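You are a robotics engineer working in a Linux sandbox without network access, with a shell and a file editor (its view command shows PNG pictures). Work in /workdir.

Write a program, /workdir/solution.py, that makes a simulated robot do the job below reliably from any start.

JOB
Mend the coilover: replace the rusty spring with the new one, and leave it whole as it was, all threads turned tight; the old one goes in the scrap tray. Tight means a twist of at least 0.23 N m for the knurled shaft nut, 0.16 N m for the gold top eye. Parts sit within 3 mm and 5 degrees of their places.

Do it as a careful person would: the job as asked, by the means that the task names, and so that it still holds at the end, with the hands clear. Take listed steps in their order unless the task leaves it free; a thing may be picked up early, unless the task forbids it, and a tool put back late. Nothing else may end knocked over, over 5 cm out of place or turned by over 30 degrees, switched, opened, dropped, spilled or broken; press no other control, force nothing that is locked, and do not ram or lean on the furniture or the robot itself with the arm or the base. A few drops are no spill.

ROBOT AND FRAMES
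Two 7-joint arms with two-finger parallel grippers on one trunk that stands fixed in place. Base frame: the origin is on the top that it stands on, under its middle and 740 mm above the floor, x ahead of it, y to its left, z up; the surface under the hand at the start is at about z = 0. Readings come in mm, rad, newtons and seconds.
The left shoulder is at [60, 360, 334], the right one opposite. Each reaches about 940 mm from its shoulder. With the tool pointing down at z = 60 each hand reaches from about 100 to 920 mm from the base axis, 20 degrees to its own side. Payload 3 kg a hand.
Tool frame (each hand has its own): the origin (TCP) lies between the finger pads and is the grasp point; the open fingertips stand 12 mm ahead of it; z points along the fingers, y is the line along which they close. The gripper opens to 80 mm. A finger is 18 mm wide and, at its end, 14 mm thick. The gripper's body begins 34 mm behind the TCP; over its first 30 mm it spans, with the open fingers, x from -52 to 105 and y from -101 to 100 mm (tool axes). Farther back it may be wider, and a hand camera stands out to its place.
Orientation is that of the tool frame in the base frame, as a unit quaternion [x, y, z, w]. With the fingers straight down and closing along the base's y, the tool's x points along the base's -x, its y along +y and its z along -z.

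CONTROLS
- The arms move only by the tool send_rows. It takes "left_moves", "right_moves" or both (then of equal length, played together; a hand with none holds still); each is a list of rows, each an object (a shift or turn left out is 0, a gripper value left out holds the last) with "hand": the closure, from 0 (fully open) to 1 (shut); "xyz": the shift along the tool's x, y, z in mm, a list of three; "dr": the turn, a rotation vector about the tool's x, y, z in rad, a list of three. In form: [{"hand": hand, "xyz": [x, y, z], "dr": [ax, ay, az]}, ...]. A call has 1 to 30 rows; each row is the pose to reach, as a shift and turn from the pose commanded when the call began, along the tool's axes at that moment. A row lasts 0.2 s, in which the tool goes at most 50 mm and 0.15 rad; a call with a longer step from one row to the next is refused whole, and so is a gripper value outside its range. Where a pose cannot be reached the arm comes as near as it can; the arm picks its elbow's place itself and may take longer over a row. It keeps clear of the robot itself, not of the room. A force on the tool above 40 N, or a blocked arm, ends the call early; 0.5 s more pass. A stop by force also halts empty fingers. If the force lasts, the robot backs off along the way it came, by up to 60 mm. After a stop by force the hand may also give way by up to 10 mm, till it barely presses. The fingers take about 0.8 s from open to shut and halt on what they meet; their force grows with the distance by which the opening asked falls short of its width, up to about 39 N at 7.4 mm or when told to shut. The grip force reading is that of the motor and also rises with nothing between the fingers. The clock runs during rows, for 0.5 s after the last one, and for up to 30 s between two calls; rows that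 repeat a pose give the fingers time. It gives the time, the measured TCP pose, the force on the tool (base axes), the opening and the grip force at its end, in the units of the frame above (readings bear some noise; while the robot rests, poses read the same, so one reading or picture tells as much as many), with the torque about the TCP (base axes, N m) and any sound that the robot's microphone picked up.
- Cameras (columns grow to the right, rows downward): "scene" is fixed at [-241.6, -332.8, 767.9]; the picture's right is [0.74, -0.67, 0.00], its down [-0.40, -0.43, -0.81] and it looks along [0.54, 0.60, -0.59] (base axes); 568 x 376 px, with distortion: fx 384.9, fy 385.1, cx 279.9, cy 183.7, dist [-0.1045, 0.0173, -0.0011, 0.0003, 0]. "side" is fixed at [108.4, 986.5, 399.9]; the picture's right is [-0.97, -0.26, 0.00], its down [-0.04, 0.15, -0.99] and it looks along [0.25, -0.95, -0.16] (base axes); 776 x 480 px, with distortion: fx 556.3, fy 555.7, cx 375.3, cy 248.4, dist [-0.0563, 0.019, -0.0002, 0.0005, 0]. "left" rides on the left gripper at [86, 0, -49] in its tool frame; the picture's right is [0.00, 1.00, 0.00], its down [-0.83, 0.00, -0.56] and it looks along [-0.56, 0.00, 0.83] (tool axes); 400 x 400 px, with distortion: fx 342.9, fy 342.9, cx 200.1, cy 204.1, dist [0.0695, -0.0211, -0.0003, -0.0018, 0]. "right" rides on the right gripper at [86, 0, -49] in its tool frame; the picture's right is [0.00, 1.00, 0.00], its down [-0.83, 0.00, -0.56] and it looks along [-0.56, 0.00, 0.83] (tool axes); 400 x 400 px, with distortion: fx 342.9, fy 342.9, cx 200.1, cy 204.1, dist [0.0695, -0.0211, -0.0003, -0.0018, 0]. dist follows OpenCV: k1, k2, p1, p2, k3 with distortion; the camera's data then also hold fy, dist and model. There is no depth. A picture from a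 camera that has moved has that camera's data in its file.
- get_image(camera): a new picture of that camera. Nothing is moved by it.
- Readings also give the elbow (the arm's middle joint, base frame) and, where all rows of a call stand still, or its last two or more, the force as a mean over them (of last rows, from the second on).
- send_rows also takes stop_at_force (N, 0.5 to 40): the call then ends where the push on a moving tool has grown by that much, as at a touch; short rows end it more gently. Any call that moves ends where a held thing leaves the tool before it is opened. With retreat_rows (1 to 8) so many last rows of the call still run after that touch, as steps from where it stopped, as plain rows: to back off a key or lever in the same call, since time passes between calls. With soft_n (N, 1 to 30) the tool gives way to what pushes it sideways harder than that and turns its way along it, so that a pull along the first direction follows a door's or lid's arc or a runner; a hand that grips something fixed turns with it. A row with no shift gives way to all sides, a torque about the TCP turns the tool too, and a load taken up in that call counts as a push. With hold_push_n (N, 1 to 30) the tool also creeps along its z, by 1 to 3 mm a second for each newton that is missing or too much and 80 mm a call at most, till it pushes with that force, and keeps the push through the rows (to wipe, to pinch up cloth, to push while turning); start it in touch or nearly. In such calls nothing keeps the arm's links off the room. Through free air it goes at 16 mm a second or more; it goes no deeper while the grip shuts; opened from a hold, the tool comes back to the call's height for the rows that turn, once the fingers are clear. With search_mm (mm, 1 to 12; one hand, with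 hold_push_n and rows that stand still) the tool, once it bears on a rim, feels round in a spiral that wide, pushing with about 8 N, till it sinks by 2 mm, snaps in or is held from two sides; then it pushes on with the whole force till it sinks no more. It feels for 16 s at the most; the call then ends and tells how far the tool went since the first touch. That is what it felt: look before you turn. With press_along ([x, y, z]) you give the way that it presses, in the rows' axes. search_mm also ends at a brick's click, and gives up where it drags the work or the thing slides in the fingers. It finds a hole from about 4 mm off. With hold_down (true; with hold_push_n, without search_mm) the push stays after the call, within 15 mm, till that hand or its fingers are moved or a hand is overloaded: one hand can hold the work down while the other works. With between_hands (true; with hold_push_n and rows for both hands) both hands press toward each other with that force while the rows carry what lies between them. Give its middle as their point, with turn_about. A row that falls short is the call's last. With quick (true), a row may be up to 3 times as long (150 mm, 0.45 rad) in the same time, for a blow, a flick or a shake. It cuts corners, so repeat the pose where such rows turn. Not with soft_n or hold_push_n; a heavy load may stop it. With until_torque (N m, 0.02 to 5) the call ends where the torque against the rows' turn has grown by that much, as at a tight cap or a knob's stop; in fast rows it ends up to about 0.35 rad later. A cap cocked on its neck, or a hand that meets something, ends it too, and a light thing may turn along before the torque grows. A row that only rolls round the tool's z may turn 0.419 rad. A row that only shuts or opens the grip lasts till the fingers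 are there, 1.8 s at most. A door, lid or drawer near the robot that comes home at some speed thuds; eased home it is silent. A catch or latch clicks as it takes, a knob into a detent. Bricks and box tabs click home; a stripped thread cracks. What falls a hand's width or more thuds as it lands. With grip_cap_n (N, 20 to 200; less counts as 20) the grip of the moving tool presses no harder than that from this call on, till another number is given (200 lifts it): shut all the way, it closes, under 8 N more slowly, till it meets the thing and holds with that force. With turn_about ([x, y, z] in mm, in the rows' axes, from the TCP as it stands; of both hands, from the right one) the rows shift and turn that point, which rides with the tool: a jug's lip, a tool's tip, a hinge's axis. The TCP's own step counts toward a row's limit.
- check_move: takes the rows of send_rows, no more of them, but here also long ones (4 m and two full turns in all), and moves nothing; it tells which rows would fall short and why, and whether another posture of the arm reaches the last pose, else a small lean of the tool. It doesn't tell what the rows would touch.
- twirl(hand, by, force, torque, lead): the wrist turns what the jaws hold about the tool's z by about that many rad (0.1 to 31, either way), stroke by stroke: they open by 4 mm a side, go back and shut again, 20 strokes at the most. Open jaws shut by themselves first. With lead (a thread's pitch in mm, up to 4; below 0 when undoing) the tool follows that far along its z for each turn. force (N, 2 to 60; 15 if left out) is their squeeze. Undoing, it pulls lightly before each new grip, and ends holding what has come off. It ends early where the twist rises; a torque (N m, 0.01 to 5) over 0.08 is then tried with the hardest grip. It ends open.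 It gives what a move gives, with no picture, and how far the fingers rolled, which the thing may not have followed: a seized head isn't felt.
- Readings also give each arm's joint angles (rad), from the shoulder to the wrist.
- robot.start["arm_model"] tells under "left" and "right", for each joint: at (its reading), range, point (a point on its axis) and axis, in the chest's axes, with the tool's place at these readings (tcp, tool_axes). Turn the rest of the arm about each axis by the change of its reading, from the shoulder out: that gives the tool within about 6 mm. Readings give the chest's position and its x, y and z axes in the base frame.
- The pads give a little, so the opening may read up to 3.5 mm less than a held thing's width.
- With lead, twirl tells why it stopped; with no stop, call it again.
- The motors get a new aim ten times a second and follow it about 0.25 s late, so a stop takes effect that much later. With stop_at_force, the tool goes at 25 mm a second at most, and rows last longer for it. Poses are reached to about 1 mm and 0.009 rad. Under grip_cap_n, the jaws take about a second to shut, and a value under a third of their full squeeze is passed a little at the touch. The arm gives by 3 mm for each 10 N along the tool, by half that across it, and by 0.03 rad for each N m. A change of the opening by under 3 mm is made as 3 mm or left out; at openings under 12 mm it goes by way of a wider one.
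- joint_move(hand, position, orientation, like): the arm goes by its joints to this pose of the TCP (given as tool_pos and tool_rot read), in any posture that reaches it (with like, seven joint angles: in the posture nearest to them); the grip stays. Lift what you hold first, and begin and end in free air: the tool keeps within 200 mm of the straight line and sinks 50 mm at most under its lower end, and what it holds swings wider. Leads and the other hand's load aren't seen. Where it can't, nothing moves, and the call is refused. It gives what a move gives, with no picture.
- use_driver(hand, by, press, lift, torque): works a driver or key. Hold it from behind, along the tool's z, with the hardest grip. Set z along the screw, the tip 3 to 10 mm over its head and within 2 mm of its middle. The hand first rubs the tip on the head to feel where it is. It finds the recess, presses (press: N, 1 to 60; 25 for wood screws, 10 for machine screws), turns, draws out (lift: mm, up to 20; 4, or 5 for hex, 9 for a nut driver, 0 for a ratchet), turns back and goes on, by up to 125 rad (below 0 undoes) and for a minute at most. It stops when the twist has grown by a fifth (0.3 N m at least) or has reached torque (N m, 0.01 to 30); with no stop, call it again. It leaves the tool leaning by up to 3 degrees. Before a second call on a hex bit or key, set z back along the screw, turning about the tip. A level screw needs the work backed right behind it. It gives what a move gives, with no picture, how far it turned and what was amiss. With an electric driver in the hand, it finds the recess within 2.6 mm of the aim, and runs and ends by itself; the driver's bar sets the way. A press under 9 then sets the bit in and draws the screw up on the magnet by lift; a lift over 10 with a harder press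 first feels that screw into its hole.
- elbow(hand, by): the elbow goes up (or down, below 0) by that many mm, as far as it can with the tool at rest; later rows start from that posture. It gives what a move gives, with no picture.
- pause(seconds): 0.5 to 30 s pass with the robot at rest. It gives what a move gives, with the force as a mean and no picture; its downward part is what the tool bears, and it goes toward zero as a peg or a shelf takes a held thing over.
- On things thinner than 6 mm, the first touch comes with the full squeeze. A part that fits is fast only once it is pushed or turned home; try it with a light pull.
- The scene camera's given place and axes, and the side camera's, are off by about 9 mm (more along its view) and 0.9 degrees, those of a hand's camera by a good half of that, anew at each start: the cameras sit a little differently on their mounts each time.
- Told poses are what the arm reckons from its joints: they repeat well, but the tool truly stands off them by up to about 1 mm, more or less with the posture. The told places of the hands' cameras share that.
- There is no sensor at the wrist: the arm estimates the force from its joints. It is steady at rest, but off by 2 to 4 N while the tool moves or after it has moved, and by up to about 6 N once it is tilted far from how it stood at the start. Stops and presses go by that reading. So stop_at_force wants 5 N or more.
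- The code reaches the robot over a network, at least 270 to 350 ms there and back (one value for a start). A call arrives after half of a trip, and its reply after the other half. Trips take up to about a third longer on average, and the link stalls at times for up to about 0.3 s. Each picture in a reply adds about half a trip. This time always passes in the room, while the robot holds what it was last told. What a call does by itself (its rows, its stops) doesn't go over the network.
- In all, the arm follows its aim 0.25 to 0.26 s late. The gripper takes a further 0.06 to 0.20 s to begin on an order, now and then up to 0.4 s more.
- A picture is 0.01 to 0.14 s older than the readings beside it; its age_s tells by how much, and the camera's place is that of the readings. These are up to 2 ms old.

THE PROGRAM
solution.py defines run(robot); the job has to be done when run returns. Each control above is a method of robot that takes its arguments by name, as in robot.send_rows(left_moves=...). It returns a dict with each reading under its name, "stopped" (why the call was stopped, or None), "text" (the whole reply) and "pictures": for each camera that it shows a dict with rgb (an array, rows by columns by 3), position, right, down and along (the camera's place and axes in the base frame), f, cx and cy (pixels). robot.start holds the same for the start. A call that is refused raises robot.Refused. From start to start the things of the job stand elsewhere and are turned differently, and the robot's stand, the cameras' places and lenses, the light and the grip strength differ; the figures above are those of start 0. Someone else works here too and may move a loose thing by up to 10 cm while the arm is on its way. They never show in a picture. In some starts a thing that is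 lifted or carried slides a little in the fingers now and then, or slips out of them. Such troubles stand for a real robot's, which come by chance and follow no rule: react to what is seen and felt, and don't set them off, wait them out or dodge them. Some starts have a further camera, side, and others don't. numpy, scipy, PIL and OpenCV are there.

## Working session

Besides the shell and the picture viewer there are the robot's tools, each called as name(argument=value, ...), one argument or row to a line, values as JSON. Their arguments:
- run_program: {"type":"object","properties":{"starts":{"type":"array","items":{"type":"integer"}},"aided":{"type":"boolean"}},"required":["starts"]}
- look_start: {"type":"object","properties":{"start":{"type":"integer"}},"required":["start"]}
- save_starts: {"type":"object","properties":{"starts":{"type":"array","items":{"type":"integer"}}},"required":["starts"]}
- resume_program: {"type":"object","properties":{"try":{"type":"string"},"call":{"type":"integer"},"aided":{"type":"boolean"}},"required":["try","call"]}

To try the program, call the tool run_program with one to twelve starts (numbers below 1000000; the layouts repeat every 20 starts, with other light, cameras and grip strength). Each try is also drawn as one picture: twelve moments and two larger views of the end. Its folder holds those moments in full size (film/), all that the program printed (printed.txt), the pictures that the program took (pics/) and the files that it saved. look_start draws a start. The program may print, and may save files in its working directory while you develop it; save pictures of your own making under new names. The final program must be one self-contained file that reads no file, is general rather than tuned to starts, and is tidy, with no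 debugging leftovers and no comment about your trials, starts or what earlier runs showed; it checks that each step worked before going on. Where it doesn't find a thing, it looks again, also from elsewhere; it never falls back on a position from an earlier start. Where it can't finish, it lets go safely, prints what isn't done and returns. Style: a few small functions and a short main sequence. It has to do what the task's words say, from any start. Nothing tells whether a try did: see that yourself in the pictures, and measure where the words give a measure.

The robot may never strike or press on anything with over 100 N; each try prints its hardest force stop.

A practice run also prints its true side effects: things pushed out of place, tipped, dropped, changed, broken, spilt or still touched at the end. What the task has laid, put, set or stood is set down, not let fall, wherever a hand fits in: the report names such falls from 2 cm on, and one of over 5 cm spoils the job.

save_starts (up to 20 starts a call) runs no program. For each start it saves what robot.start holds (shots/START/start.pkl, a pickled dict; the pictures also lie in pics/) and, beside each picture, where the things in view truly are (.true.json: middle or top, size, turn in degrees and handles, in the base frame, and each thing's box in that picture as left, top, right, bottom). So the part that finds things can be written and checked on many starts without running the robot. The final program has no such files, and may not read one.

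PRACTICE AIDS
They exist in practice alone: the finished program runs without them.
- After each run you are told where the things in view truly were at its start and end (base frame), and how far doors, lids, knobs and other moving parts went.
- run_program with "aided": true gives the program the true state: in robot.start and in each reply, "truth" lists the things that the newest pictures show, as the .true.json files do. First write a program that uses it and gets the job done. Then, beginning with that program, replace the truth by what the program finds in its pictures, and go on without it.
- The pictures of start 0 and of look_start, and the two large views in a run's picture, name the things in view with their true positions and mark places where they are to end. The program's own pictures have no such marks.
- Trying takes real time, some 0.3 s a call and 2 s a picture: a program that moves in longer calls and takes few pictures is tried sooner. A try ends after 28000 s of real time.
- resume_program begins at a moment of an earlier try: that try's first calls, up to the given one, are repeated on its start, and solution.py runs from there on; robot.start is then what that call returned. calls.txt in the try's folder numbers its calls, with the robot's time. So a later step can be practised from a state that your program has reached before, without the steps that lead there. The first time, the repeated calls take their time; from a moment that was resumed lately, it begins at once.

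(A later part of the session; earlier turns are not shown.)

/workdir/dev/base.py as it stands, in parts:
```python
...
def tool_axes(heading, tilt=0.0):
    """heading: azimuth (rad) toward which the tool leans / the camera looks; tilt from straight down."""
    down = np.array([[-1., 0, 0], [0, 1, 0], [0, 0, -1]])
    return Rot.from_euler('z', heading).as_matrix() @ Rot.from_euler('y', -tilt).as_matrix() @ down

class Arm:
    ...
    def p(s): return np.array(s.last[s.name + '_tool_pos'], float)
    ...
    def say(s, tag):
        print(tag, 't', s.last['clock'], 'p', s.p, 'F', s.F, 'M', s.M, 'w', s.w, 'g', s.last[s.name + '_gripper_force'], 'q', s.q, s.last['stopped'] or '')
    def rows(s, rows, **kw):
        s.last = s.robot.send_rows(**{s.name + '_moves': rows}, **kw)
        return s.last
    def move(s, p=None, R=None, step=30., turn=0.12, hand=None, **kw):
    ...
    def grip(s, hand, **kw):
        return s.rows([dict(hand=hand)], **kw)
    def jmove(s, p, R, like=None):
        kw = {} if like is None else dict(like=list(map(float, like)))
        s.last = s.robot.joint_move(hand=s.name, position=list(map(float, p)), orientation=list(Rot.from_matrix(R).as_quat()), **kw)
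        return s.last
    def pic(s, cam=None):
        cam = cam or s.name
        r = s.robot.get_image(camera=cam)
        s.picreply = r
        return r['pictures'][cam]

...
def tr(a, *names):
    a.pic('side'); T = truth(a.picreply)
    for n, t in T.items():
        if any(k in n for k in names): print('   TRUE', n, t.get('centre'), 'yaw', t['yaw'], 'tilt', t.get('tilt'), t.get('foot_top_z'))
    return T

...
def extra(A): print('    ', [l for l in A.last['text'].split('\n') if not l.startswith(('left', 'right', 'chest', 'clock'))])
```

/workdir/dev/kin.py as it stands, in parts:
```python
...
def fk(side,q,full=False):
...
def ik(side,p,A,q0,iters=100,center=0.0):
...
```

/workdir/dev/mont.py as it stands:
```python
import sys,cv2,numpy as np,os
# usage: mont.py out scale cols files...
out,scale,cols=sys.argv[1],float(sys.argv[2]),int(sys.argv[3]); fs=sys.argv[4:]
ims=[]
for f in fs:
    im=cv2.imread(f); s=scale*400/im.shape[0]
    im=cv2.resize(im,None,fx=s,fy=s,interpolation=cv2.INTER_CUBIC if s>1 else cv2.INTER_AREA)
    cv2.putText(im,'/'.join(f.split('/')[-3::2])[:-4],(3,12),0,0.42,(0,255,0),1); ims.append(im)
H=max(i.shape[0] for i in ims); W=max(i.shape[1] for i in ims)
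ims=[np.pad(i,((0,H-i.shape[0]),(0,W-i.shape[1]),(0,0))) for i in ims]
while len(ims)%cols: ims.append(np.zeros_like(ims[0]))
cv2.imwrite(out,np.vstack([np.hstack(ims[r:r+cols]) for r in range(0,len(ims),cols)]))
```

View /workdir/m.png

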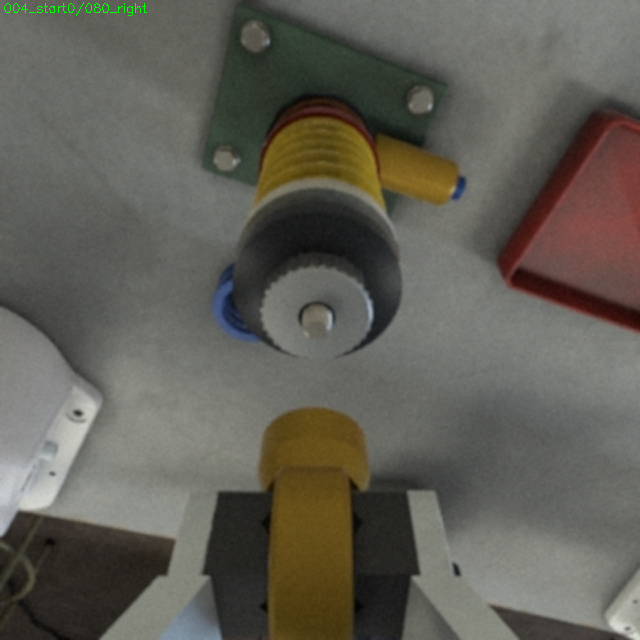

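```bash
cd /workdir; cat >> dev/base.py <<'EOF'

def park(A, xy, z, up=290, hand=0.0):
    A.move(np.r_[A.p[:2], up]); A.move(np.r_[xy, up]); A.move(np.r_[xy, z + 8])
    A.move(np.r_[xy, z - 3], step=2, stop_at_force=6); A.say('parked')
    A.grip(hand); A.move(np.r_[xy, up])
EOF
cat > dev/e4.py <<'EOF'
def run(robot):
    c = np.array([318., 170, 0])
    L = Arm(robot, 'left'); A = Arm(robot, 'right')
    R = tool_axes(np.pi/2)
    A.move(c + [0, 0, 290], R)
    park(A, [400, 60], 27.5, hand=0.4)
    A.move(c + [0, 0, 290], R); A.move(c + [0, 0, 230], R); A.pic()
    A.move(c + [0, 0, 205.5], R, step=8); A.say('at nut')
    for k in range(3):
        A.last = robot.twirl(hand='right', by=-25, force=30, lead=-1.25)
        extra(A); A.say('tw'); tr(A, 'eye', 'nut')
        if A.w < 32: break
    A.move(A.p + [0, 0, 30], step=10); A.say('up'); A.pic(); tr(A, 'nut')
EOF
cat dev/base.py dev/e4.py > solution.py
```

```text
(no output)
```

resume_program(
  try="runs/004_start0",
  call=61,
  aided=true,
)

```text
start 0: the program ran to its end; ended at 310 s after 20 calls; force stops 0; side effects: co nut is still touched; picture: runs/005_start0/film.png
truly, at the start (base frame, mm): new spring middle [198.0, 177.0, 13.0], turned 117.0 degrees; red spring coupler middle [318.0, 170.0, 80.0], turned -90.0 degrees; yellow main spring middle [318.0, 170.0, 124.0], turned -90.0 degrees; white spring seat middle [318.0, 170.0, 166.0], turned -90.0 degrees; bronze thrust washer middle [318.0, 170.0, 176.0], turned -90.0 degrees; black top perch middle [318.0, 170.0, 186.0], turned -90.0 degrees; knurled shaft nut middle [318.0, 170.0, 197.0], turned -90.0 degrees; gold top eye middle [318.0, 170.0, 223.0], turned -90.0 degrees; rusty spring middle [318.0, 170.0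, 63.0], turned -90.0 degrees; scrap top [322.0, -40.0, 4.0], turned -92.0 degrees
truly, at the end (base frame, mm): new spring middle [198.0, 177.0, 13.0], turned 117.0 degrees; red spring coupler middle [318.0, 170.0, 80.0], turned -90.0 degrees; yellow main spring middle [318.0, 170.0, 124.0], turned -90.0 degrees; white spring seat middle [318.0, 170.0, 166.0], turned -90.0 degrees; bronze thrust washer middle [318.0, 170.0, 176.0], turned -90.0 degrees; black top perch middle [318.0, 170.0, 186.0], turned -90.0 degrees; knurled shaft nut middle [318.0, 169.0, 241.0], turned -69.0 degrees; gold top eye middle [400.0, 60.0, 20.0], turned -90.0 degrees; rusty spring middle [318.0, 170.0, 63.0], turned -90.0 degrees; scrap top [322.0, -40.0, 4.0], turned -92.0 degrees; scrap tray middle [322.0, -40.0, 14.0], turned -92.0 degrees; leaflet middle [598.0, 228.0, 133.0], turned -93.0 degrees
parked t 112.3 p [399.4  60.3  27.5] F [-1.3 -0.2  0.7] M [ 0.07 -0.21  0.03] w 13.6 g 38.8 q [ 0.67  0.56  0.19  2.22 -0.28  0.38 -0.47] stopped in row 6 (right hand): the force on the tool changed by as much as was asked; the commanded pose now lies on the row's line, as far along as the tool got
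at nut t 121.2 p [318.7 170.2 205.2] F [ 1.4 -1.2  1.3] M [ 0.05  0.14 -0.08] w 47.6 g 0.1 q [ 0.7   0.3   0.43  2.05 -0.17  0.82 -0.33] 
     ['fingers rolled: -16.074', 'strokes: 7']
tw t 196.6 p [317.9 169.7 208.3] F [-0.6 -0.4 -1.2] M [-0.28 -0.12 -0.12] w 45.1 g 0.1 q [ 0.12  0.54  1.08  2.01 -0.61  0.95 -3.56] 
   TRUE knurled shaft nut [318.0, 170.0, 201.0] yaw 111.0 tilt 0 [196.0, 206.0]
   TRUE gold top eye [400.0, 60.0, 20.0] yaw -90.0 tilt 0 [0.0, 39.0]
     ['fingers rolled: -12.566', 'strokes: 5']
tw t 260.1 p [318.  169.5 211.9] F [-0.1  0.2  0. ] M [-0.24 -0.09 -0.03] w 45.1 g 0.0 q [ 0.09  0.55  1.11  2.02 -0.63  0.95 -3.54] 
   TRUE knurled shaft nut [318.0, 170.0, 204.0] yaw 111.0 tilt 0 [199.0, 209.0]
   TRUE gold top eye [400.0, 60.0, 20.0] yaw -90.0 tilt 0 [0.0, 39.0]
     ['fingers rolled: -9.425', 'strokes: 4', 'stopped: it has come off its thread and is still held']
tw t 307.1 p [318.3 169.7 219.4] F [-0.5 -0.7 -1.2] M [-0.05 -0.18 -0.02] w 29.0 g 26.6 q [ 0.07  0.55  1.14  2.02 -0.62  0.96 -3.56] it has come off its thread and is still held
   TRUE knurled shaft nut [318.0, 170.0, 211.0] yaw -69.0 tilt 1 [206.0, 216.0]
   TRUE gold top eye [400.0, 60.0, 20.0] yaw -90.0 tilt 0 [0.0, 39.0]
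up t 308.9 p [318.2 169.6 249.5] F [-1.5 -0.1 -0.7] M [-0.11 -0.35 -0.14] w 29.0 g 38.4 q [-0.01  0.55  1.25  2.   -0.62  1.04 -3.55] 
   TRUE knurled shaft nut [318.0, 169.0, 241.0] yaw -69.0 tilt 1 [236.0, 247.0]
```

```bash
cd /workdir; ls runs dev; d=runs/005_start0; cat $d/calls.txt | tail -22; python3 dev/mont.py m.png 1.5 2 $(ls $d/pics/*right.png | tail -2)
```

```text
dev:
base.py
e1.py
e2.py
e3.py
e4.py
k1.py
kin.py
mont.py

runs:
002_start0
003_start0
004_start0
005_start0
60 98.8 s get_image
61 100.7 s send_rows
62 104.7 s send_rows
63 105.7 s send_rows
64 107.5 s send_rows
65 110.1 s send_rows
66 112.3 s send_rows
67 113.7 s send_rows
68 116.2 s send_rows
69 118.0 s send_rows
70 119.2 s send_rows
71 119.5 s get_image
72 121.2 s send_rows
73 196.6 s twirl
74 196.9 s get_image
75 260.1 s twirl
76 260.4 s get_image
77 307.1 s twirl
78 307.4 s get_image
79 308.9 s send_rows
80 309.2 s get_image
81 309.6 s get_image
```

View /workdir/m.png

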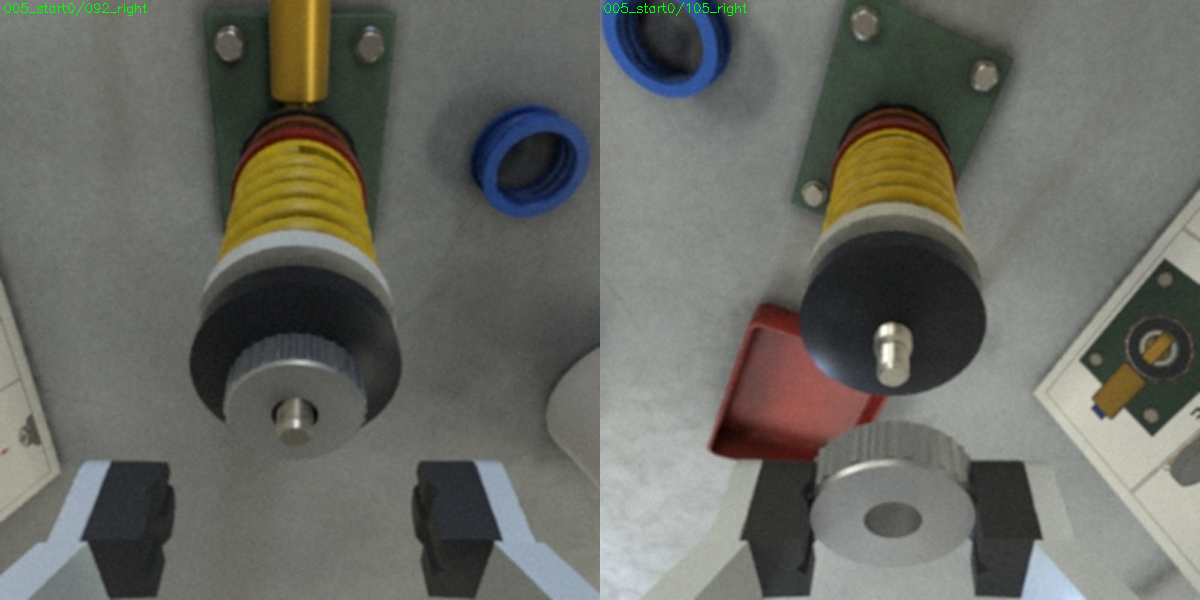

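```bash
cd /workdir; cat > dev/e5.py <<'EOF'
def run(robot):
    c = np.array([318., 170, 0])
    L = Arm(robot, 'left'); A = Arm(robot, 'right')
    R = tool_axes(np.pi/2)
    A.move(c + [0, 0, 290], R)
    park(A, [330, 50], 13.5, hand=0.4)
    for name, z, zt, xy in (('perch', 194, 14, [250, 50]), ('washer', 186, 14, [180, 50]), ('seat', 178, 18, [230, -30])):
        A.move(c + [0, 0, 290], R, hand=0); A.move(c + [0, 0, 230], R); A.pic()
        A.move(c + [0, 0, z], R, step=8); A.move(c + [0, 0, z], R, step=8); A.grip(1.0); A.say(name)
        for d in ([2, 0, 0], [-4, 0, 0], [2, 2, 0], [0, -4, 0], [0, 2, 0]):
            A.rows([dict(xyz=d)] * 3); A.say('   wiggle')
        A.move(c + [0, 0, 240], R, step=8); A.say('lifted'); A.pic()
        park(A, xy, zt)
    A.move(c + [0, 0, 290], R); A.move(c + [0, 0, 230], R); A.pic()
    A.move([300, -100, 400], R)
    L.jmove(c + [0, 170, 300], tool_axes(-np.radians(100), np.radians(70)), like=[-0.3, -0.3, 0.3, 2.8, 1.4, 1.6, -2.6]); L.say('L')
    L.move(c + [0, 130, 200], tool_axes(-np.radians(100), np.radians(70))); L.say('L'); L.pic()
    L.move(c + [0, 130, 100], tool_axes(-np.radians(100), np.radians(80))); L.say('L'); L.pic(); tr(L, 'e', 'r')
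EOF
cat dev/base.py dev/e5.py > solution.py
```

```text
(no output)
```

resume_program(
  try="runs/005_start0",
  call=79,
  aided=true,
)

```text
start 0: the program ran to its end; ended at 472 s after 96 calls; force stops 0; side effects: none; picture: runs/006_start0/film.png
truly, at the start (base frame, mm): new spring middle [198.0, 177.0, 13.0], turned 117.0 degrees; red spring coupler middle [318.0, 170.0, 80.0], turned -90.0 degrees; yellow main spring middle [318.0, 170.0, 124.0], turned -90.0 degrees; white spring seat middle [318.0, 170.0, 166.0], turned -90.0 degrees; bronze thrust washer middle [318.0, 170.0, 176.0], turned -90.0 degrees; black top perch middle [318.0, 170.0, 186.0], turned -90.0 degrees; knurled shaft nut middle [318.0, 170.0, 197.0], turned -90.0 degrees; gold top eye middle [318.0, 170.0, 223.0], turned -90.0 degrees; rusty spring middle [318.0, 170.0, 63.0], turned -90.0 degrees; scrap top [322.0, -40.0, 4.0], turned -92.0 degrees
truly, at the end (base frame, mm): new spring middle [198.0, 177.0, 13.0], turned 117.0 degrees; red spring coupler middle [318.0, 170.0, 80.0], turned -90.0 degrees; yellow main spring middle [318.0, 170.0, 124.0], turned -90.0 degrees; white spring seat middle [318.0, 170.0, 166.0], turned -90.0 degrees; bronze thrust washer middle [318.0, 170.0, 176.0], turned -90.0 degrees; black top perch middle [318.0, 170.0, 186.0], turned -90.0 degrees; knurled shaft nut middle [328.0, 46.0, 5.0], turned -70.0 degrees; gold top eye middle [400.0, 60.0, 20.0], turned -90.0 degrees; rusty spring middle [318.0, 170.0, 63.0], turned -90.0 degrees; scrap top [320.0, -43.0, 4.0], turned -91.0 degrees; scrap tray middle [320.0, -43.0, 14.0], turned -91.0 degrees; leaflet middle [598.0, 228.0, 133.0], turned -93.0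 degrees
 the tool changed by as much as was asked; the commanded pose now lies on the row's line, as far along as the tool got
seat t 402.2 p [186.   59.9 289.4] F [ 0.8 -1.5 -0.5] M [ 0.17 -0.02  0.1 ] w 0.0 g 29.1 q [-0.14  1.72  2.02  2.36 -1.37  2.   -3.64] 
   wiggle t 403.6 p [184.6  61.1 289.4] F [ 0.5 -1.2  0.1] M [ 0.11 -0.3   0.17] w 0.0 g 28.5 q [-0.14  1.7   2.02  2.36 -1.36  1.98 -3.64] 
   wiggle t 404.9 p [187.5  59.6 289.7] F [-1.1 -0.7  0.5] M [ 0.08 -0.07  0.01] w 0.0 g 28.3 q [-0.14  1.72  2.02  2.36 -1.37  2.   -3.64] 
   wiggle t 406.3 p [186.7  61.7 289.3] F [-0.7 -0.6  0.2] M [ 0.04 -0.14 -0.02] w 0.0 g 28.5 q [-0.13  1.72  2.02  2.36 -1.37  2.   -3.64] 
   wiggle t 407.8 p [185.5  58.5 289.2] F [-0.2  0.7  0.4] M [-0.25 -0.27 -0.01] w 0.0 g 28.7 q [-0.14  1.72  2.02  2.37 -1.37  2.   -3.64] 
   wiggle t 409.2 p [186.1  59.9 289.1] F [-0.8  0.2  0.1] M [-0.21 -0.33 -0.13] w 0.0 g 28.7 q [-0.14  1.72  2.02  2.36 -1.37  2.   -3.64] 
lifted t 410.2 p [186.1  59.9 289.1] F [-0.9  0.1  0. ] M [-0.22 -0.34 -0.14] w 0.0 g 28.8 q [-0.14  1.72  2.02  2.36 -1.37  2.   -3.64] 
parked t 457.2 p [228.4 -11.1  63.5] F [-1.7  0.1  0.5] M [-0.14 -0.22 -0.1 ] w 0.0 g 28.5 q [-0.47  1.1   1.33  2.63 -1.59  1.06 -3.64] 
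L t 467.7 p [318.  339.6 300.2] F [ 0.8 -0.1  1.4] M [ 0.03 -0.05 -0.15] w 80.1 g 0.0 q [-0.53 -0.38 -0.04  2.75  0.78  1.76 -2.58] 
L t 469.2 p [317.9 300.3 199.4] F [ 0.9 -1.3  2. ] M [ 0.11 -0.11 -0.05] w 80.1 g 0.0 q [-0.44 -0.14  0.04  2.83  0.91  1.49 -2.77] 
L t 471.2 p [318.  300.2  99.7] F [ 2.3 -0.1  1.8] M [ 0.06 -0.17 -0.17] w 80.1 g 0.1 q [-0.45  0.38  0.03  2.67  0.96  1.44 -3.06] 
   TRUE new spring [198.0, 177.0, 13.0] yaw 117.0 tilt 0 [0.0, 26.0]
   TRUE red spring coupler [318.0, 170.0, 80.0] yaw -90.0 tilt 0 [72.0, 88.0]
   TRUE yellow main spring [318.0, 170.0, 124.0] yaw -90.0 tilt 0 [83.0, 165.0]
   TRUE white spring seat [318.0, 170.0, 166.0] yaw -90.0 tilt 0 [160.0, 172.0]
   TRUE bronze thrust washer [318.0, 170.0, 176.0] yaw -90.0 tilt 0 [172.0, 180.0]
   TRUE black top perch [318.0, 170.0, 186.0] yaw -90.0 tilt 0 [180.0, 192.0]
   TRUE knurled shaft nut [328.0, 46.0, 5.0] yaw -70.0 tilt 0 [0.0, 10.0]
   TRUE gold top eye [400.0, 60.0, 20.0] yaw -90.0 tilt 0 [0.0, 39.0]
   TRUE rusty spring [318.0, 170.0, 63.0] yaw -90.0 tilt 0 [50.0, 76.0]
   TRUE scrap None yaw -91.0 tilt None None
   TRUE scrap tray [320.0, -43.0, 14.0] yaw -91.0 tilt 0 [0.0, 28.0]
   TRUE leaflet [598.0, 228.0, 133.0] yaw -93.0 tilt 0 [0.0, 265.0]
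```

```bash
cd /workdir; d=runs/006_start0; head -12 $d/printed.txt | cut -c1-260; sed -n 78,95p $d/calls.txt | tr '\n' ';'; python3 dev/mont.py m.png 1.5 2 $(ls $d/pics/*left.png | tail -2)
```

```text
parked t 337.4 p [329.7  50.8  40.7] F [-0.4  0.1  2.3] M [-0.09 -0.24 -0.08] w 29.0 g 38.3 q [-0.37  1.31  1.27  2.28 -1.57  1.17 -3.64] stopped in row 27 (right hand): the force on the tool changed by as much as was asked; the commanded pose now lies on the 
perch t 346.1 p [329.7  50.6  40.9] F [-0.1 -0.6 -0.1] M [-0.24 -0.16 -0.12] w 0.0 g 19.5 q [-0.38  1.34  1.29  2.28 -1.58  1.2  -3.64] 
   wiggle t 347.5 p [328.4  52.1  40.7] F [ 1.  -0.7 -0.2] M [ 0.01  0.12 -0.09] w 0.0 g 19.8 q [-0.38  1.34  1.29  2.28 -1.58  1.2  -3.64] 
   wiggle t 349.6 p [330.5  48.3  39.2] F [0.1 1.  0.1] M [-0.18 -0.17 -0.01] w 0.0 g 19.5 q [-0.38  1.31  1.27  2.29 -1.57  1.16 -3.65] 
   wiggle t 351.8 p [330.6  52.   40.3] F [-0.2 -0.1 -0.4] M [-0.09 -0.16 -0.07] w 0.0 g 19.4 q [-0.37  1.31  1.27  2.27 -1.56  1.17 -3.65] 
   wiggle t 353.2 p [327.9  49.   40.3] F [ 0.2  1.1 -0.8] M [-0.26  0.01 -0.09] w 0.0 g 19.5 q [-0.37  1.3   1.27  2.29 -1.57  1.16 -3.64] 
   wiggle t 354.5 p [329.4  50.6  40.3] F [-0.1 -0.2 -1.1] M [-0.18 -0.02 -0.09] w 0.0 g 19.2 q [-0.37  1.3   1.27  2.28 -1.57  1.16 -3.64] 
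lifted t 355.5 p [329.1  50.5  41.3] F [-0.1 -0.2 -1.5] M [-0.16 -0.04 -0.14] w 0.0 g 19.4 q [-0.37  1.3   1.27  2.28 -1.56  1.16 -3.64] 
parked t 364.3 p [250.5  49.9  12.7] F [-0.5 -0.7  0.8] M [-0.02 -0.15 -0.06] w 0.0 g 19.9 q [-0.29  1.34  1.22  2.38 -1.68  1.16 -3.45] stopped in row 6 (right hand): the force on the tool changed by as much as was asked; the commanded pose now lies on the ro
washer t 375.5 p [250.9  61.8 289.3] F [0.  0.5 0. ] M [-0.2  -0.11 -0.05] w 0.0 g 29.7 q [-0.22  1.72  2.01  2.29 -1.4   2.   -3.64] 
   wiggle t 376.9 p [249.5  63.1 289.5] F [0.7 0.5 0.4] M [ 0.02 -0.03 -0.19] w 0.0 g 29.5 q [-0.22  1.71  2.01  2.29 -1.4   1.99 -3.64] 
   wiggle t 378.3 p [251.8  61.1 289. ] F [-0.4  0.9  0.6] M [-0.25 -0.35 -0.08] w 0.0 g 29.7 q [-0.22  1.73  2.02  2.29 -1.41  2.   -3.65] 
78 307.4 s get_image;79 308.9 s send_rows;80 310.8 s send_rows;81 312.0 s send_rows;82 313.8 s send_rows;83 315.2 s send_rows;84 322.1 s send_rows;85 324.5 s send_rows;86 331.3 s send_rows;87 337.4 s send_rows;88 338.6 s send_rows;89 339.6 s send_rows;90 341.1 s send_rows;91 342.1 s send_rows;92 342.4 s get_image;93 343.5 s send_rows;94 344.5 s send_rows;95 346.1 s send_rows;
```

View /workdir/m.png

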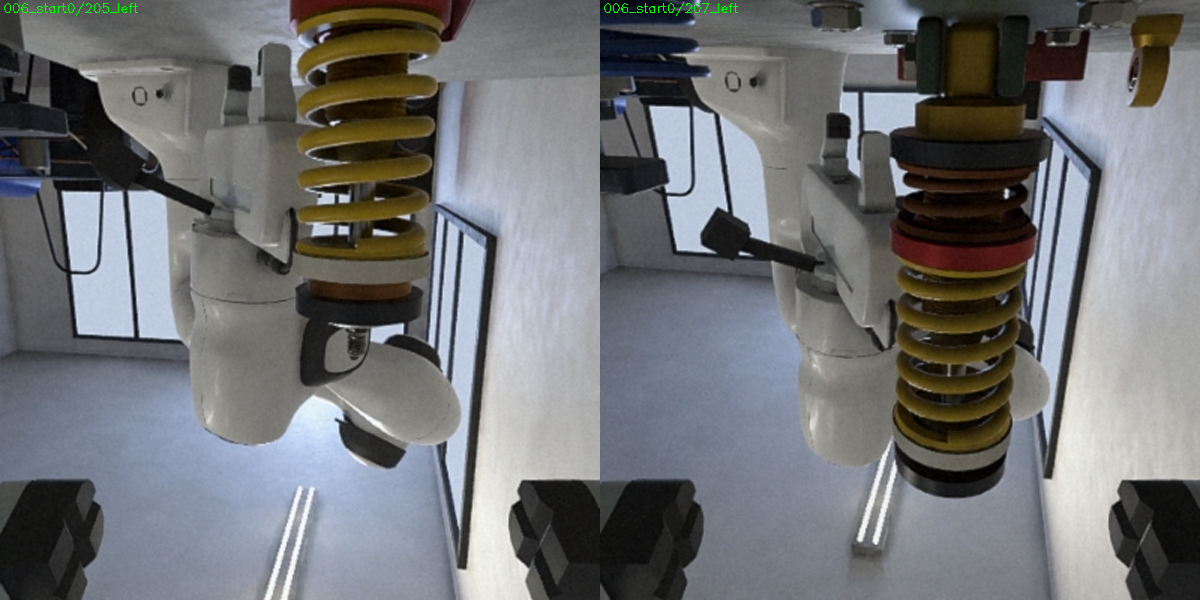

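```bash
cd /workdir
cat > dev/k2.py <<'EOF'
from kin import *
np.set_printoptions(precision=2,suppress=True,linewidth=200)
FL=np.diag([-1,-1,1.])
cs=[(218,70),(268,20),(268,170),(368,-30),(368,220),(318,170)]
for side in ['right','left']:
  for c in cs:
    print(side,c)
    for h in ([45,70,90,110] if side=='right' else [-70,-90,-110,-130]):
        best=None
        for q0 in ([0.5,0,0.2,2.6,2,1.1,0.3],[0.,0.7,0.8,2.5,-2.5,1.3,-1]):
          for tl,zs in ((90,(240,160,86)),):
            qq=q0; out=[]
            for z in zs:
                qq,e,m=ik(side,np.r_[c,z],tool_axes(np.radians(h),np.radians(tl))@FL,qq,70,center=0.02); out.append((qq,e,m))
            sc=min(o[2]-10*o[1] for o in out)
            if best is None or sc>best[0]: best=(sc,out)
        P,A,pts,_=fk(side,best[1][-1][0],True)
        print('   h',h,'score %.2f'%best[0],'hi',best[1][0][0],'lo',best[1][-1][0],'wrist',pts[4].round(),'elbow',pts[3].round())
EOF
cd dev; time python3 k2.py
```

```text
right (218, 70)
   h 45 score 0.16 hi [-0.64  0.17  2.08  2.87 -2.48  1.38 -0.33] lo [-0.42 -1.02  2.24  2.59 -2.04  0.94  0.48] wrist [ 43. -48. 164.] elbow [-185. -181.  455.]
   h 70 score 0.08 hi [ 2.41 -1.38 -1.8   2.85  2.78  0.92 -1.25] lo [ 2.62 -1.47 -2.25  2.65  2.32  1.04 -1.11] wrist [ 221. -152.  125.] elbow [ 369. -462.  314.]
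   h 90 score 0.16 hi [ 0.91 -0.1   0.11  2.88  2.55  1.27  0.21] lo [-0.04  0.81  0.75  2.64  2.21  1.22 -0.42] wrist [ 254. -137.  166.] elbow [ 333. -316.  507.]
   h 110 score 0.28 hi [0.54 0.01 0.3  2.76 2.03 1.39 0.34] lo [ 0.26  0.65  0.48  2.54  1.88  1.3  -0.08] wrist [ 295. -122.  174.] elbow [ 291. -260.  542.]
right (268, 20)
   h 45 score 0.18 hi [-0.02 -0.97  1.59  2.86 -2.48  0.72  0.6 ] lo [-0.49 -1.07  2.26  2.69 -2.15  1.03  0.66] wrist [ 84. -88. 156.] elbow [-177. -162.  441.]
   h 70 score 0.14 hi [ 2.17 -1.06 -1.65  2.89  2.65  0.82 -0.84] lo [ 2.45 -1.33 -2.25  2.69  2.2   0.94 -0.93] wrist [ 264. -199.  138.] elbow [ 348. -513.  359.]
   h 90 score 0.13 hi [ 0.77 -0.12 -0.02  2.91  2.29  1.33  0.26] lo [ 0.03  0.64  0.53  2.67  2.08  1.35 -0.24] wrist [ 289. -187.  171.] elbow [ 305. -311.  544.]
   h 110 score 0.28 hi [0.42 0.01 0.19 2.75 1.81 1.47 0.36] lo [ 0.22  0.61  0.33  2.54  1.72  1.38 -0.  ] wrist [ 339. -174.  174.] elbow [ 293. -281.  549.]
right (268, 170)
   h 45 score 0.32 hi [ 0.81  0.18  0.54  2.53 -2.55  1.24 -0.33] lo [ 1.81  0.67 -0.36  2.36 -2.4   1.32  0.07] wrist [117.  28. 174.] elbow [  29. -103.  533.]
   h 70 score 0.00 hi [-0.44  1.45  1.37  2.5   2.86  0.86 -1.28] lo [-0.11  1.24  0.96  2.39  2.57  1.14 -0.84] wrist [259. -47. 145.] elbow [ 380. -327.  391.]
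   h 90 score 0.33 hi [0.4  0.19 0.63 2.52 2.53 1.12 0.16] lo [ 0.12  0.9   0.78  2.33  2.3   1.07 -0.32] wrist [296. -37. 169.] elbow [ 336. -270.  483.]
   h 110 score 0.62 hi [0.5  0.26 0.43 2.41 2.04 1.23 0.38] lo [0.37 0.77 0.51 2.23 1.92 1.17 0.07] wrist [333. -27. 174.] elbow [ 299. -225.  511.]
right (368, -30)
   h 45 score 0.10 hi [-0.36 -1.27  1.76  2.87 -2.76  0.9   1.13] lo [-0.79 -1.17  2.28  2.7  -2.39  1.25  0.87] wrist [ 174. -129.  142.] elbow [-114.  -93.  407.]
   h 70 score 0.15 hi [ 0.65 -0.1  -0.07  2.89  2.46  1.28  0.22] lo [-0.28  0.7   0.62  2.66  2.2   1.32 -0.31] wrist [ 323. -234.  170.] elbow [ 319. -385.  532.]
   h 90 score 0.28 hi [0.33 0.01 0.09 2.75 1.96 1.42 0.35] lo [ 0.02  0.6   0.32  2.54  1.86  1.39 -0.03] wrist [ 371. -237.  174.] elbow [ 303. -329.  550.]
   h 110 score 0.48 hi [0.27 0.15 0.07 2.56 1.56 1.56 0.43] lo [0.14 0.64 0.19 2.37 1.5  1.46 0.15] wrist [ 427. -229.  173.] elbow [ 309. -309.  539.]
right (368, 220)
   h 45 score 0.20 hi [ 1.45  0.34 -0.28  2.24 -2.67  1.02 -0.16] lo [ 1.9   0.92 -0.67  2.08 -2.47  1.05  0.25] wrist [206.  89. 171.] elbow [ 14. -69. 475.]
   h 70 score 0.06 hi [-0.22  0.99  1.26  2.2   2.8   0.77 -0.71] lo [-0.    1.19  0.94  2.09  2.56  0.97 -0.63] wrist [346.   8. 157.] elbow [ 372. -294.  407.]
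   h 90 score 0.52 hi [0.39 0.42 0.56 2.19 2.34 0.99 0.24] lo [ 0.26  0.92  0.65  2.03  2.2   1.   -0.07] wrist [374.  13. 174.] elbow [ 328. -237.  473.]
   h 110 score 0.84 hi [0.47 0.49 0.4  2.07 1.88 1.16 0.51] lo [0.43 0.89 0.43 1.9  1.8  1.14 0.29] wrist [415.  17. 170.] elbow [ 312. -208.  475.]
right (318, 170)
   h 45 score 0.21 hi [ 1.01  0.19  0.23  2.48 -2.65  1.17 -0.26] lo [ 1.92  0.77 -0.57  2.31 -2.45  1.21  0.2 ] wrist [159.  36. 172.] elbow [ 10. -91. 512.]
   h 70 score 0.04 hi [-0.41  1.1   1.36  2.43  2.82  0.84 -0.89] lo [-0.12  1.17  0.95  2.31  2.54  1.07 -0.72] wrist [302. -44. 152.] elbow [ 376. -330.  412.]
   h 90 score 0.44 hi [0.41 0.25 0.54 2.44 2.42 1.11 0.22] lo [ 0.15  0.86  0.7   2.25  2.23  1.07 -0.19] wrist [335. -37. 172.] elbow [ 330. -266.  492.]
   h 110 score 0.72 hi [0.46 0.33 0.39 2.31 1.94 1.24 0.43] lo [0.36 0.79 0.45 2.14 1.84 1.19 0.16] wrist [376. -29. 173.] elbow [ 306. -228.  504.]
left (218, 70)
   h -70 score 0.00 hi [ 1.54 -1.69 -2.2   3.04  2.72  0.24 -1.79] lo [ 2.09 -1.31 -2.42  2.89  1.87  0.79 -0.93] wrist [214. 289. 138.] elbow [266. 613. 354.]
   h -90 score -2.79 hi [ 1.73 -1.64 -1.74  2.94  2.27 -0.05 -0.88] lo [ 1.73 -1.73 -2.47  2.5   2.86 -0.29 -2.25] wrist [295. 333.  32.] elbow [160. 650. 221.]
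   h -110 score 0.02 hi [ 0.53 -0.2  -0.14  3.01  1.61  1.53  0.33] lo [ 0.27  0.53  0.1   2.75  1.59  1.52 -0.14] wrist [300. 260. 173.] elbow [281. 290. 564.]
   h -130 score 0.24 hi [ 0.32 -0.02  0.07  2.8   1.29  1.68  0.35] lo [0.31 0.56 0.1  2.59 1.27 1.52 0.01] wrist [350. 229. 174.] elbow [284. 279. 558.]
left (268, 20)
   h -70 score 0.10 hi [ 1.96 -1.3  -1.73  2.94  2.58  0.6  -1.03] lo [ 2.32 -1.28 -2.28  2.76  2.09  0.9  -0.88] wrist [261. 238. 142.] elbow [323. 550. 373.]
   h -90 score 0.06 hi [ 1.46 -0.27 -0.88  2.97  2.1   1.21  0.18] lo [ 0.23  0.55  0.26  2.75  2.04  1.51 -0.19] wrist [285. 227. 172.] elbow [284. 287. 561.]
   h -110 score 0.22 hi [ 0.39 -0.04  0.11  2.82  1.71  1.52  0.36] lo [ 0.2   0.58  0.25  2.59  1.63  1.43 -0.02] wrist [341. 214. 174.] elbow [291. 293. 555.]
   h -130 score 0.44 hi [0.35 0.12 0.12 2.6  1.35 1.65 0.41] lo [0.29 0.62 0.18 2.42 1.3  1.5  0.14] wrist [392. 186. 173.] elbow [295. 274. 544.]
left (268, 170)
   h -70 score -15.16 hi [-1.66  1.73 -2.86  3.04 -2.86 -0.33  0.06] lo [-1.51  1.73 -2.86  3.04 -2.86 -0.44  0.15] wrist [  2. 337. 537.] elbow [ 56. 685. 363.]
   h -90 score -1.81 hi [-0.55 -0.38  0.5   3.04  1.55  1.77  0.33] lo [-0.24  0.54  0.14  2.83  1.46  1.48 -0.21] wrist [287. 377. 172.] elbow [288. 405. 564.]
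   h -110 score 0.12 hi [-0.02 -0.11 -0.04  2.91  1.19  1.7   0.32] lo [ 0.08  0.54 -0.07  2.68  1.23  1.58 -0.09] wrist [346. 362. 174.] elbow [293. 348. 563.]
   h -130 score 0.33 hi [ 0.16  0.04 -0.12  2.7   0.96  1.81  0.32] lo [ 0.17  0.58 -0.07  2.52  0.98  1.63  0.02] wrist [400. 329. 174.] elbow [299. 326. 554.]
left (368, -30)
   h -70 score 0.24 hi [ 0.53 -0.01  0.21  2.77  2.62  1.23  0.19] lo [-0.33  0.88  0.8   2.55  2.29  1.17 -0.44] wrist [333. 177. 166.] elbow [344. 396. 492.]
   h -90 score 0.38 hi [0.37 0.08 0.21 2.66 2.11 1.34 0.34] lo [ 0.05  0.66  0.44  2.46  1.98  1.3  -0.04] wrist [372. 177. 174.] elbow [311. 312. 538.]
   h -110 score 0.56 hi [0.32 0.21 0.17 2.48 1.68 1.48 0.45] lo [0.19 0.68 0.28 2.3  1.6  1.39 0.17] wrist [425. 170. 173.] elbow [311. 288. 530.]
   h -130 score 0.79 hi [0.31 0.35 0.16 2.25 1.34 1.65 0.54] lo [0.26 0.76 0.22 2.09 1.26 1.52 0.33] wrist [479. 147. 169.] elbow [323. 272. 507.]
left (368, 220)
   h -70 score 0.01 hi [ 0.62 -0.32 -0.87  3.02  1.62  1.3   0.31] lo [-0.07  0.54 -0.14  2.76  1.72  1.66 -0.14] wrist [309. 419. 173.] elbow [290. 387. 564.]
   h -90 score 0.23 hi [ 0.01 -0.03 -0.24  2.81  1.35  1.65  0.35] lo [-0.11  0.56 -0.1   2.59  1.38  1.62 -0.02] wrist [370. 427. 174.] elbow [295. 393. 558.]
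   h -110 score 0.45 hi [ 0.04  0.13 -0.22  2.59  1.09  1.81  0.36] lo [-0.06  0.61 -0.08  2.41  1.1   1.67  0.08] wrist [432. 417. 174.] elbow [308. 383. 545.]
   h -130 score 0.66 hi [ 0.06  0.26 -0.15  2.37  0.86  1.95  0.35] lo [-0.03  0.68 -0.03  2.23  0.83  1.74  0.16] wrist [491. 387. 173.] elbow [323. 371. 528.]
left (318, 170)
   h -70 score -3.11 hi [ 1.05 -0.99 -1.3   3.04  1.58  0.6   0.2 ] lo [ 1.85 -0.99 -2.29  2.86  1.5   0.81 -0.34] wrist [275. 375. 169.] elbow [201. 625. 462.]
   h -90 score 0.05 hi [ 0.   -0.17 -0.08  2.98  1.5   1.58  0.33] lo [-0.08  0.53  0.01  2.73  1.5   1.56 -0.12] wrist [328. 377. 173.] elbow [291. 377. 564.]
   h -110 score 0.27 hi [ 0.11  0.   -0.15  2.76  1.2   1.71  0.35] lo [ 0.06  0.57 -0.06  2.56  1.22  1.61  0.  ] wrist [389. 365. 174.] elbow [299. 352. 556.]
   h -130 score 0.49 hi [ 0.14  0.15 -0.11  2.55  0.96  1.85  0.35] lo [ 0.1   0.62 -0.03  2.38  0.95  1.66  0.1 ] wrist [444. 334. 174.] elbow [310. 338. 543.]
real	0m4.942s
user	0m4.935s
sys	0m0.072s
```

```bash
cd /workdir; cat > dev/base.py <<'EOF'
import numpy as np, cv2, json, pickle, os, sys
from scipy.spatial.transform import Rotation as Rot
np.set_printoptions(precision=2, suppress=True, linewidth=200)
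rad = np.radians

def tool_axes(heading, tilt=0.0):
    down = np.array([[-1., 0, 0], [0, 1, 0], [0, 0, -1]])
    return Rot.from_euler('z', heading).as_matrix() @ Rot.from_euler('y', -tilt).as_matrix() @ down

def frame(yaw, tilt=0.0):
    """degrees; camera on the yaw side; fingers tilt toward yaw, camera on top."""
    return Rot.from_euler('ZY', [yaw, -tilt], degrees=True).as_matrix() @ np.diag([1., -1, -1])

class Arm:
    def __init__(s, robot, name):
        s.robot, s.name, s.last = robot, name, robot.start
    @property
    def p(s): return np.array(s.last[s.name + '_tool_pos'], float)
    @property
    def R(s): return Rot.from_quat(s.last[s.name + '_tool_rot']).as_matrix()
    @property
    def q(s): return np.array(s.last[s.name + '_joint angles'])
    @property
    def F(s): return np.array(s.last[s.name + '_wrist_force'])
    @property
    def M(s): return np.array(s.last[s.name + '_moment'])
    @property
    def w(s): return s.last[s.name + '_width']
    def say(s, tag):
        print(tag, 't', s.last['clock'], 'p', s.p, 'F', s.F, 'M', s.M, 'w', s.w, 'g', s.last[s.name + '_gripper_force'], 'q', s.q, (s.last['stopped'] or '')[:90])
    def rows(s, rows, **kw):
        s.last = s.robot.send_rows(**{s.name + '_moves': rows}, **kw)
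        return s.last
    def move(s, p=None, R=None, step=35., turn=0.13, hand=None, ease=False, **kw):
        p = s.p if p is None else np.array(p, float)
        R = s.R if R is None else R
        d = s.R.T @ (p - s.p); r = Rot.from_matrix(s.R.T @ R).as_rotvec()
        if abs(r[2]) > 1.2:
            q7 = s.q[6] + r[2]
            if not -3.55 < q7 < 2.0 and -3.55 < q7 - np.sign(r[2]) * 2 * np.pi < 2.0:
                r = r * (1 - 2 * np.pi / np.linalg.norm(r))
        n = int(max(1, np.ceil(max(np.linalg.norm(d) / step, np.linalg.norm(r) / turn) * (1.6 if ease else 1))))
        f = np.arange(1, n + 1) / n
        if ease: f = (1 - np.cos(np.pi * f)) / 2
        rows = [dict(xyz=list(d * k), dr=list(r * k)) for k in f[:30]]
        if hand is not None:
            for x in rows: x['hand'] = hand
        s.rows(rows, **kw)
        if n > 30 and not s.last['stopped']: s.move(p, R, step, turn, hand, ease, **kw)
        return s.last
    def settle(s, p, R, tol=0.25, log=False):
        for k in range(4):
            e = np.array(p) - s.p; a = Rot.from_matrix(s.R.T @ R).magnitude()
            if log: print('   settle', e, round(a, 4))
            if np.abs(e).max() <= tol and a < 0.006: break
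            s.move(p, R)
    def grip(s, hand, **kw):
        return s.rows([dict(hand=hand)], **kw)
    def jmove(s, p, R, like=None):
        kw = {} if like is None else dict(like=list(map(float, like)))
        s.last = s.robot.joint_move(hand=s.name, position=list(map(float, p)), orientation=list(Rot.from_matrix(R).as_quat()), **kw)
        return s.last
    def pic(s, cam=None):
        cam = cam or s.name
        r = s.robot.get_image(camera=cam)
        s.picreply = r
        return r['pictures'][cam]

def truth(reply):
    return {t['name']: t for t in reply.get('truth', [])}

def tr(a, *names, cam='side'):
    a.pic(cam); T = truth(a.picreply)
    for n, t in T.items():
        if any(k in n for k in names): print('   TRUE', n, t.get('centre'), 'yaw', t['yaw'], 'tilt', t.get('tilt'), t.get('foot_top_z'))
    return T

def roll(A, ang, dz=0.0, rate=0.4, hand=None, **kw):
    n = int(np.ceil(abs(ang) / rate))
    rows = [dict(dr=[0, 0, ang * (i + 1) / n], xyz=[0, 0, dz * (i + 1) / n]) for i in range(n)]
    if hand is not None:
        for x in rows: x['hand'] = hand
    return A.rows(rows, **kw)
def extra(A): print('    ', [l for l in A.last['text'].split('\n') if not l.startswith(('left', 'right', 'chest', 'clock'))])

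def park(A, xy, z, up=290, hand=0.0):
    A.move(np.r_[A.p[:2], up]); A.move(np.r_[xy, up]); A.move(np.r_[xy, z + 8])
    A.move(np.r_[xy, z - 3], step=2, stop_at_force=6); A.say('parked')
    A.grip(hand); A.move(np.r_[xy, up])
TOP = [0.7, 0.2, 0.35, 2.2, -0.1, 0.9, -0.4]
SIDE = [0.4, 0.2, 0.45, 2.5, 2.35, 1.15, 0.22]
EOF
cat > dev/e6.py <<'EOF'
def run(robot):
    c = np.array([318., 170, 0])
    L = Arm(robot, 'left'); A = Arm(robot, 'right')
    R = frame(270)
    A.jmove(c + [0, -50, 330], R, TOP); A.say('top')
    park(A, [470, -60], 13.5, hand=0.4)
    for name, z, zt, xy in (('perch', 194, 14, [470, -150]), ('washer', 186, 14, [470, -230]), ('seat', 178, 18, [540, -150])):
        A.move(c + [0, 0, 290], R, hand=0); A.move(c + [0, 0, 230], R)
        A.move(c + [0, 0, z], R, step=8); A.settle(c + [0, 0, z], R, log=True); A.grip(1.0); A.say(name)
        for d in ([2.5, 0, 0], [-5, 0, 0], [2.5, 2.5, 0], [0, -5, 0], [0, 2.5, 0]):
            A.rows([dict(xyz=d)] * 3); print('   wiggle', A.p, A.F)
        A.move(c + [0, 0, 240], R, step=8); A.say('lifted'); A.pic()
        park(A, xy, zt)
    A.move(c + [0, 0, 290], R); A.move(c + [0, 0, 230], R); A.pic()
    A.move(c + [0, -100, 350], R)
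    A.jmove(c + [0, -100, 300], frame(90, 90), SIDE); A.say('side')
    A.move(c + [0, -90, 180], frame(90, 90)); A.say('side'); A.pic(); tr(A, 'spring')
EOF
cat dev/base.py dev/e6.py > solution.py
```

```text
(no output)
```

resume_program(
  try="runs/005_start0",
  call=79,
  aided=true,
)

```text
start 0: the program ran to its end; ended at 437 s after 74 calls; force stops 0; side effects: none; picture: runs/007_start0/film.png
truly, at the start (base frame, mm): new spring middle [198.0, 177.0, 13.0], turned 117.0 degrees; red spring coupler middle [318.0, 170.0, 80.0], turned -90.0 degrees; yellow main spring middle [318.0, 170.0, 124.0], turned -90.0 degrees; white spring seat middle [318.0, 170.0, 166.0], turned -90.0 degrees; bronze thrust washer middle [318.0, 170.0, 176.0], turned -90.0 degrees; black top perch middle [318.0, 170.0, 186.0], turned -90.0 degrees; knurled shaft nut middle [318.0, 170.0, 197.0], turned -90.0 degrees; gold top eye middle [318.0, 170.0, 223.0], turned -90.0 degrees; rusty spring middle [318.0, 170.0, 63.0], turned -90.0 degrees; scrap top [322.0, -40.0, 4.0], turned -92.0 degrees
truly, at the end (base frame, mm): new spring middle [198.0, 177.0, 13.0], turned 117.0 degrees; red spring coupler middle [318.0, 170.0, 80.0], turned -90.0 degrees; yellow main spring middle [318.0, 170.0, 124.0], turned -90.0 degrees; white spring seat middle [541.0, -150.0, 6.0], turned -90.0 degrees; bronze thrust washer middle [471.0, -230.0, 4.0], turned -90.0 degrees; black top perch middle [458.0, -151.0, 6.0], turned -90.0 degrees; knurled shaft nut middle [470.0, -60.0, 5.0], turned 90.0 degrees; gold top eye middle [400.0, 60.0, 20.0], turned -90.0 degrees; rusty spring middle [318.0, 170.0, 63.0], turned -90.0 degrees; scrap top [322.0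, -40.0, 4.0], turned -92.0 degrees; scrap tray middle [322.0, -40.0, 14.0], turned -92.0 degrees; leaflet middle [598.0, 228.0, 133.0], turned -93.0 degrees
0.05 -0.08] w 50.8 g 38.4 q [ 0.59  0.26  0.55  2.02 -0.17  0.9  -0.34] 
parked t 354.9 p [ 469.5 -150.    14.3] F [-1.2 -1.3  0.8] M [-0.05 -0.31 -0.1 ] w 50.8 g 38.6 q [ 0.33  0.46  0.1   2.48 -0.23  0.21 -0.93] stopped in row 6 (right hand): the force on the tool changed by as much as was asked; the 
   settle [-0.2  0.1 -0.1] 0.0049
washer t 366.7 p [318.2 169.9 186.3] F [-0.6  0.5  1.2] M [-0.14 -0.24 -0.13] w 40.9 g 39.0 q [ 0.58  0.36  0.55  2.06 -0.26  0.79 -0.28] 
   wiggle [318.2 169.3 186.3] [-1.6  5.2  0.9]
   wiggle [318.2 170.4 186.2] [-3.3 -7.7  2.9]
   wiggle [317.6 170.  186.1] [3.  0.  0.9]
   wiggle [318.5 170.3 186.2] [-6.7 -3.3  1.7]
   wiggle [318.5 170.2 186.2] [-0.7 -0.1  0.3]
lifted t 375.8 p [317.8 169.8 240.2] F [ 0.3 -0.1 -1.3] M [-0.01 -0.05  0.02] w 40.9 g 38.6 q [ 0.56  0.27  0.59  2.02 -0.18  0.9  -0.33] 
parked t 385.4 p [ 470.9 -230.1   14.2] F [-0.9  0.   0.6] M [-0.12  0.02 -0.01] w 40.9 g 38.7 q [ 0.22  0.42  0.06  2.57 -0.13  0.15 -1.17] stopped in row 6 (right hand): the force on the tool changed by as much as was asked; the 
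   settle [0.3 0.  0.3] 0.0047
   settle [-0.2 -0.3 -1. ] 0.0053
   settle [0.2 0.  0.8] 0.0047
   settle [-0.9  0.4 -0.9] 0.004
seat t 401.8 p [318.  170.4 177.3] F [-1.4 -0.4  0.3] M [-0.15 -0.23 -0.09] w 52.8 g 38.5 q [ 0.58  0.38  0.56  2.05 -0.29  0.79 -0.26] 
   wiggle [317.9 169.8 177.5] [1.4 7.7 0.2]
   wiggle [318.1 170.8 177.4] [-2.  -6.3  1.1]
   wiggle [317.4 170.2 177.6] [ 4.7  1.6 -0.2]
   wiggle [318.6 170.5 177.5] [-5.4 -0.9  0.1]
   wiggle [317.4 170.1 177.4] [-0.8 -0.2 -0.3]
lifted t 411.1 p [318.2 170.  239.8] F [-2.3 -0.4 -1.5] M [-0.22 -0.41 -0.1 ] w 52.8 g 38.8 q [ 0.54  0.27  0.6   2.02 -0.19  0.9  -0.32] 
parked t 420.2 p [ 540.4 -149.3   17.5] F [-1.7 -0.2  2.3] M [-0.1  -0.09 -0.06] w 52.8 g 38.7 q [ 0.23  0.55  0.15  2.27 -0.24  0.33 -0.98] 
side t 434.3 p [318.2  70.1 300.2] F [-0.2  0.1 -0.3] M [-0.18  0.01 -0.3 ] w 80.1 g 0.0 q [ 0.44 -0.15  0.35  2.72  2.29  1.21  0.45] 
side t 435.9 p [318.6  79.9 179.5] F [ 0.7 -0.3 -0.5] M [-0.05  0.03 -0.17] w 80.1 g 0.0 q [0.42 0.28 0.33 2.62 2.28 1.34 0.13] 
   TRUE new spring [198.0, 177.0, 13.0] yaw 117.0 tilt 0 [0.0, 26.0]
   TRUE red spring coupler [318.0, 170.0, 80.0] yaw -90.0 tilt 0 [72.0, 88.0]
   TRUE yellow main spring [318.0, 170.0, 124.0] yaw -90.0 tilt 0 [83.0, 165.0]
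   TRUE white spring seat [541.0, -150.0, 6.0] yaw -90.0 tilt 0 [0.0, 12.0]
   TRUE rusty spring [318.0, 170.0, 63.0] yaw -90.0 tilt 0 [50.0, 76.0]
```

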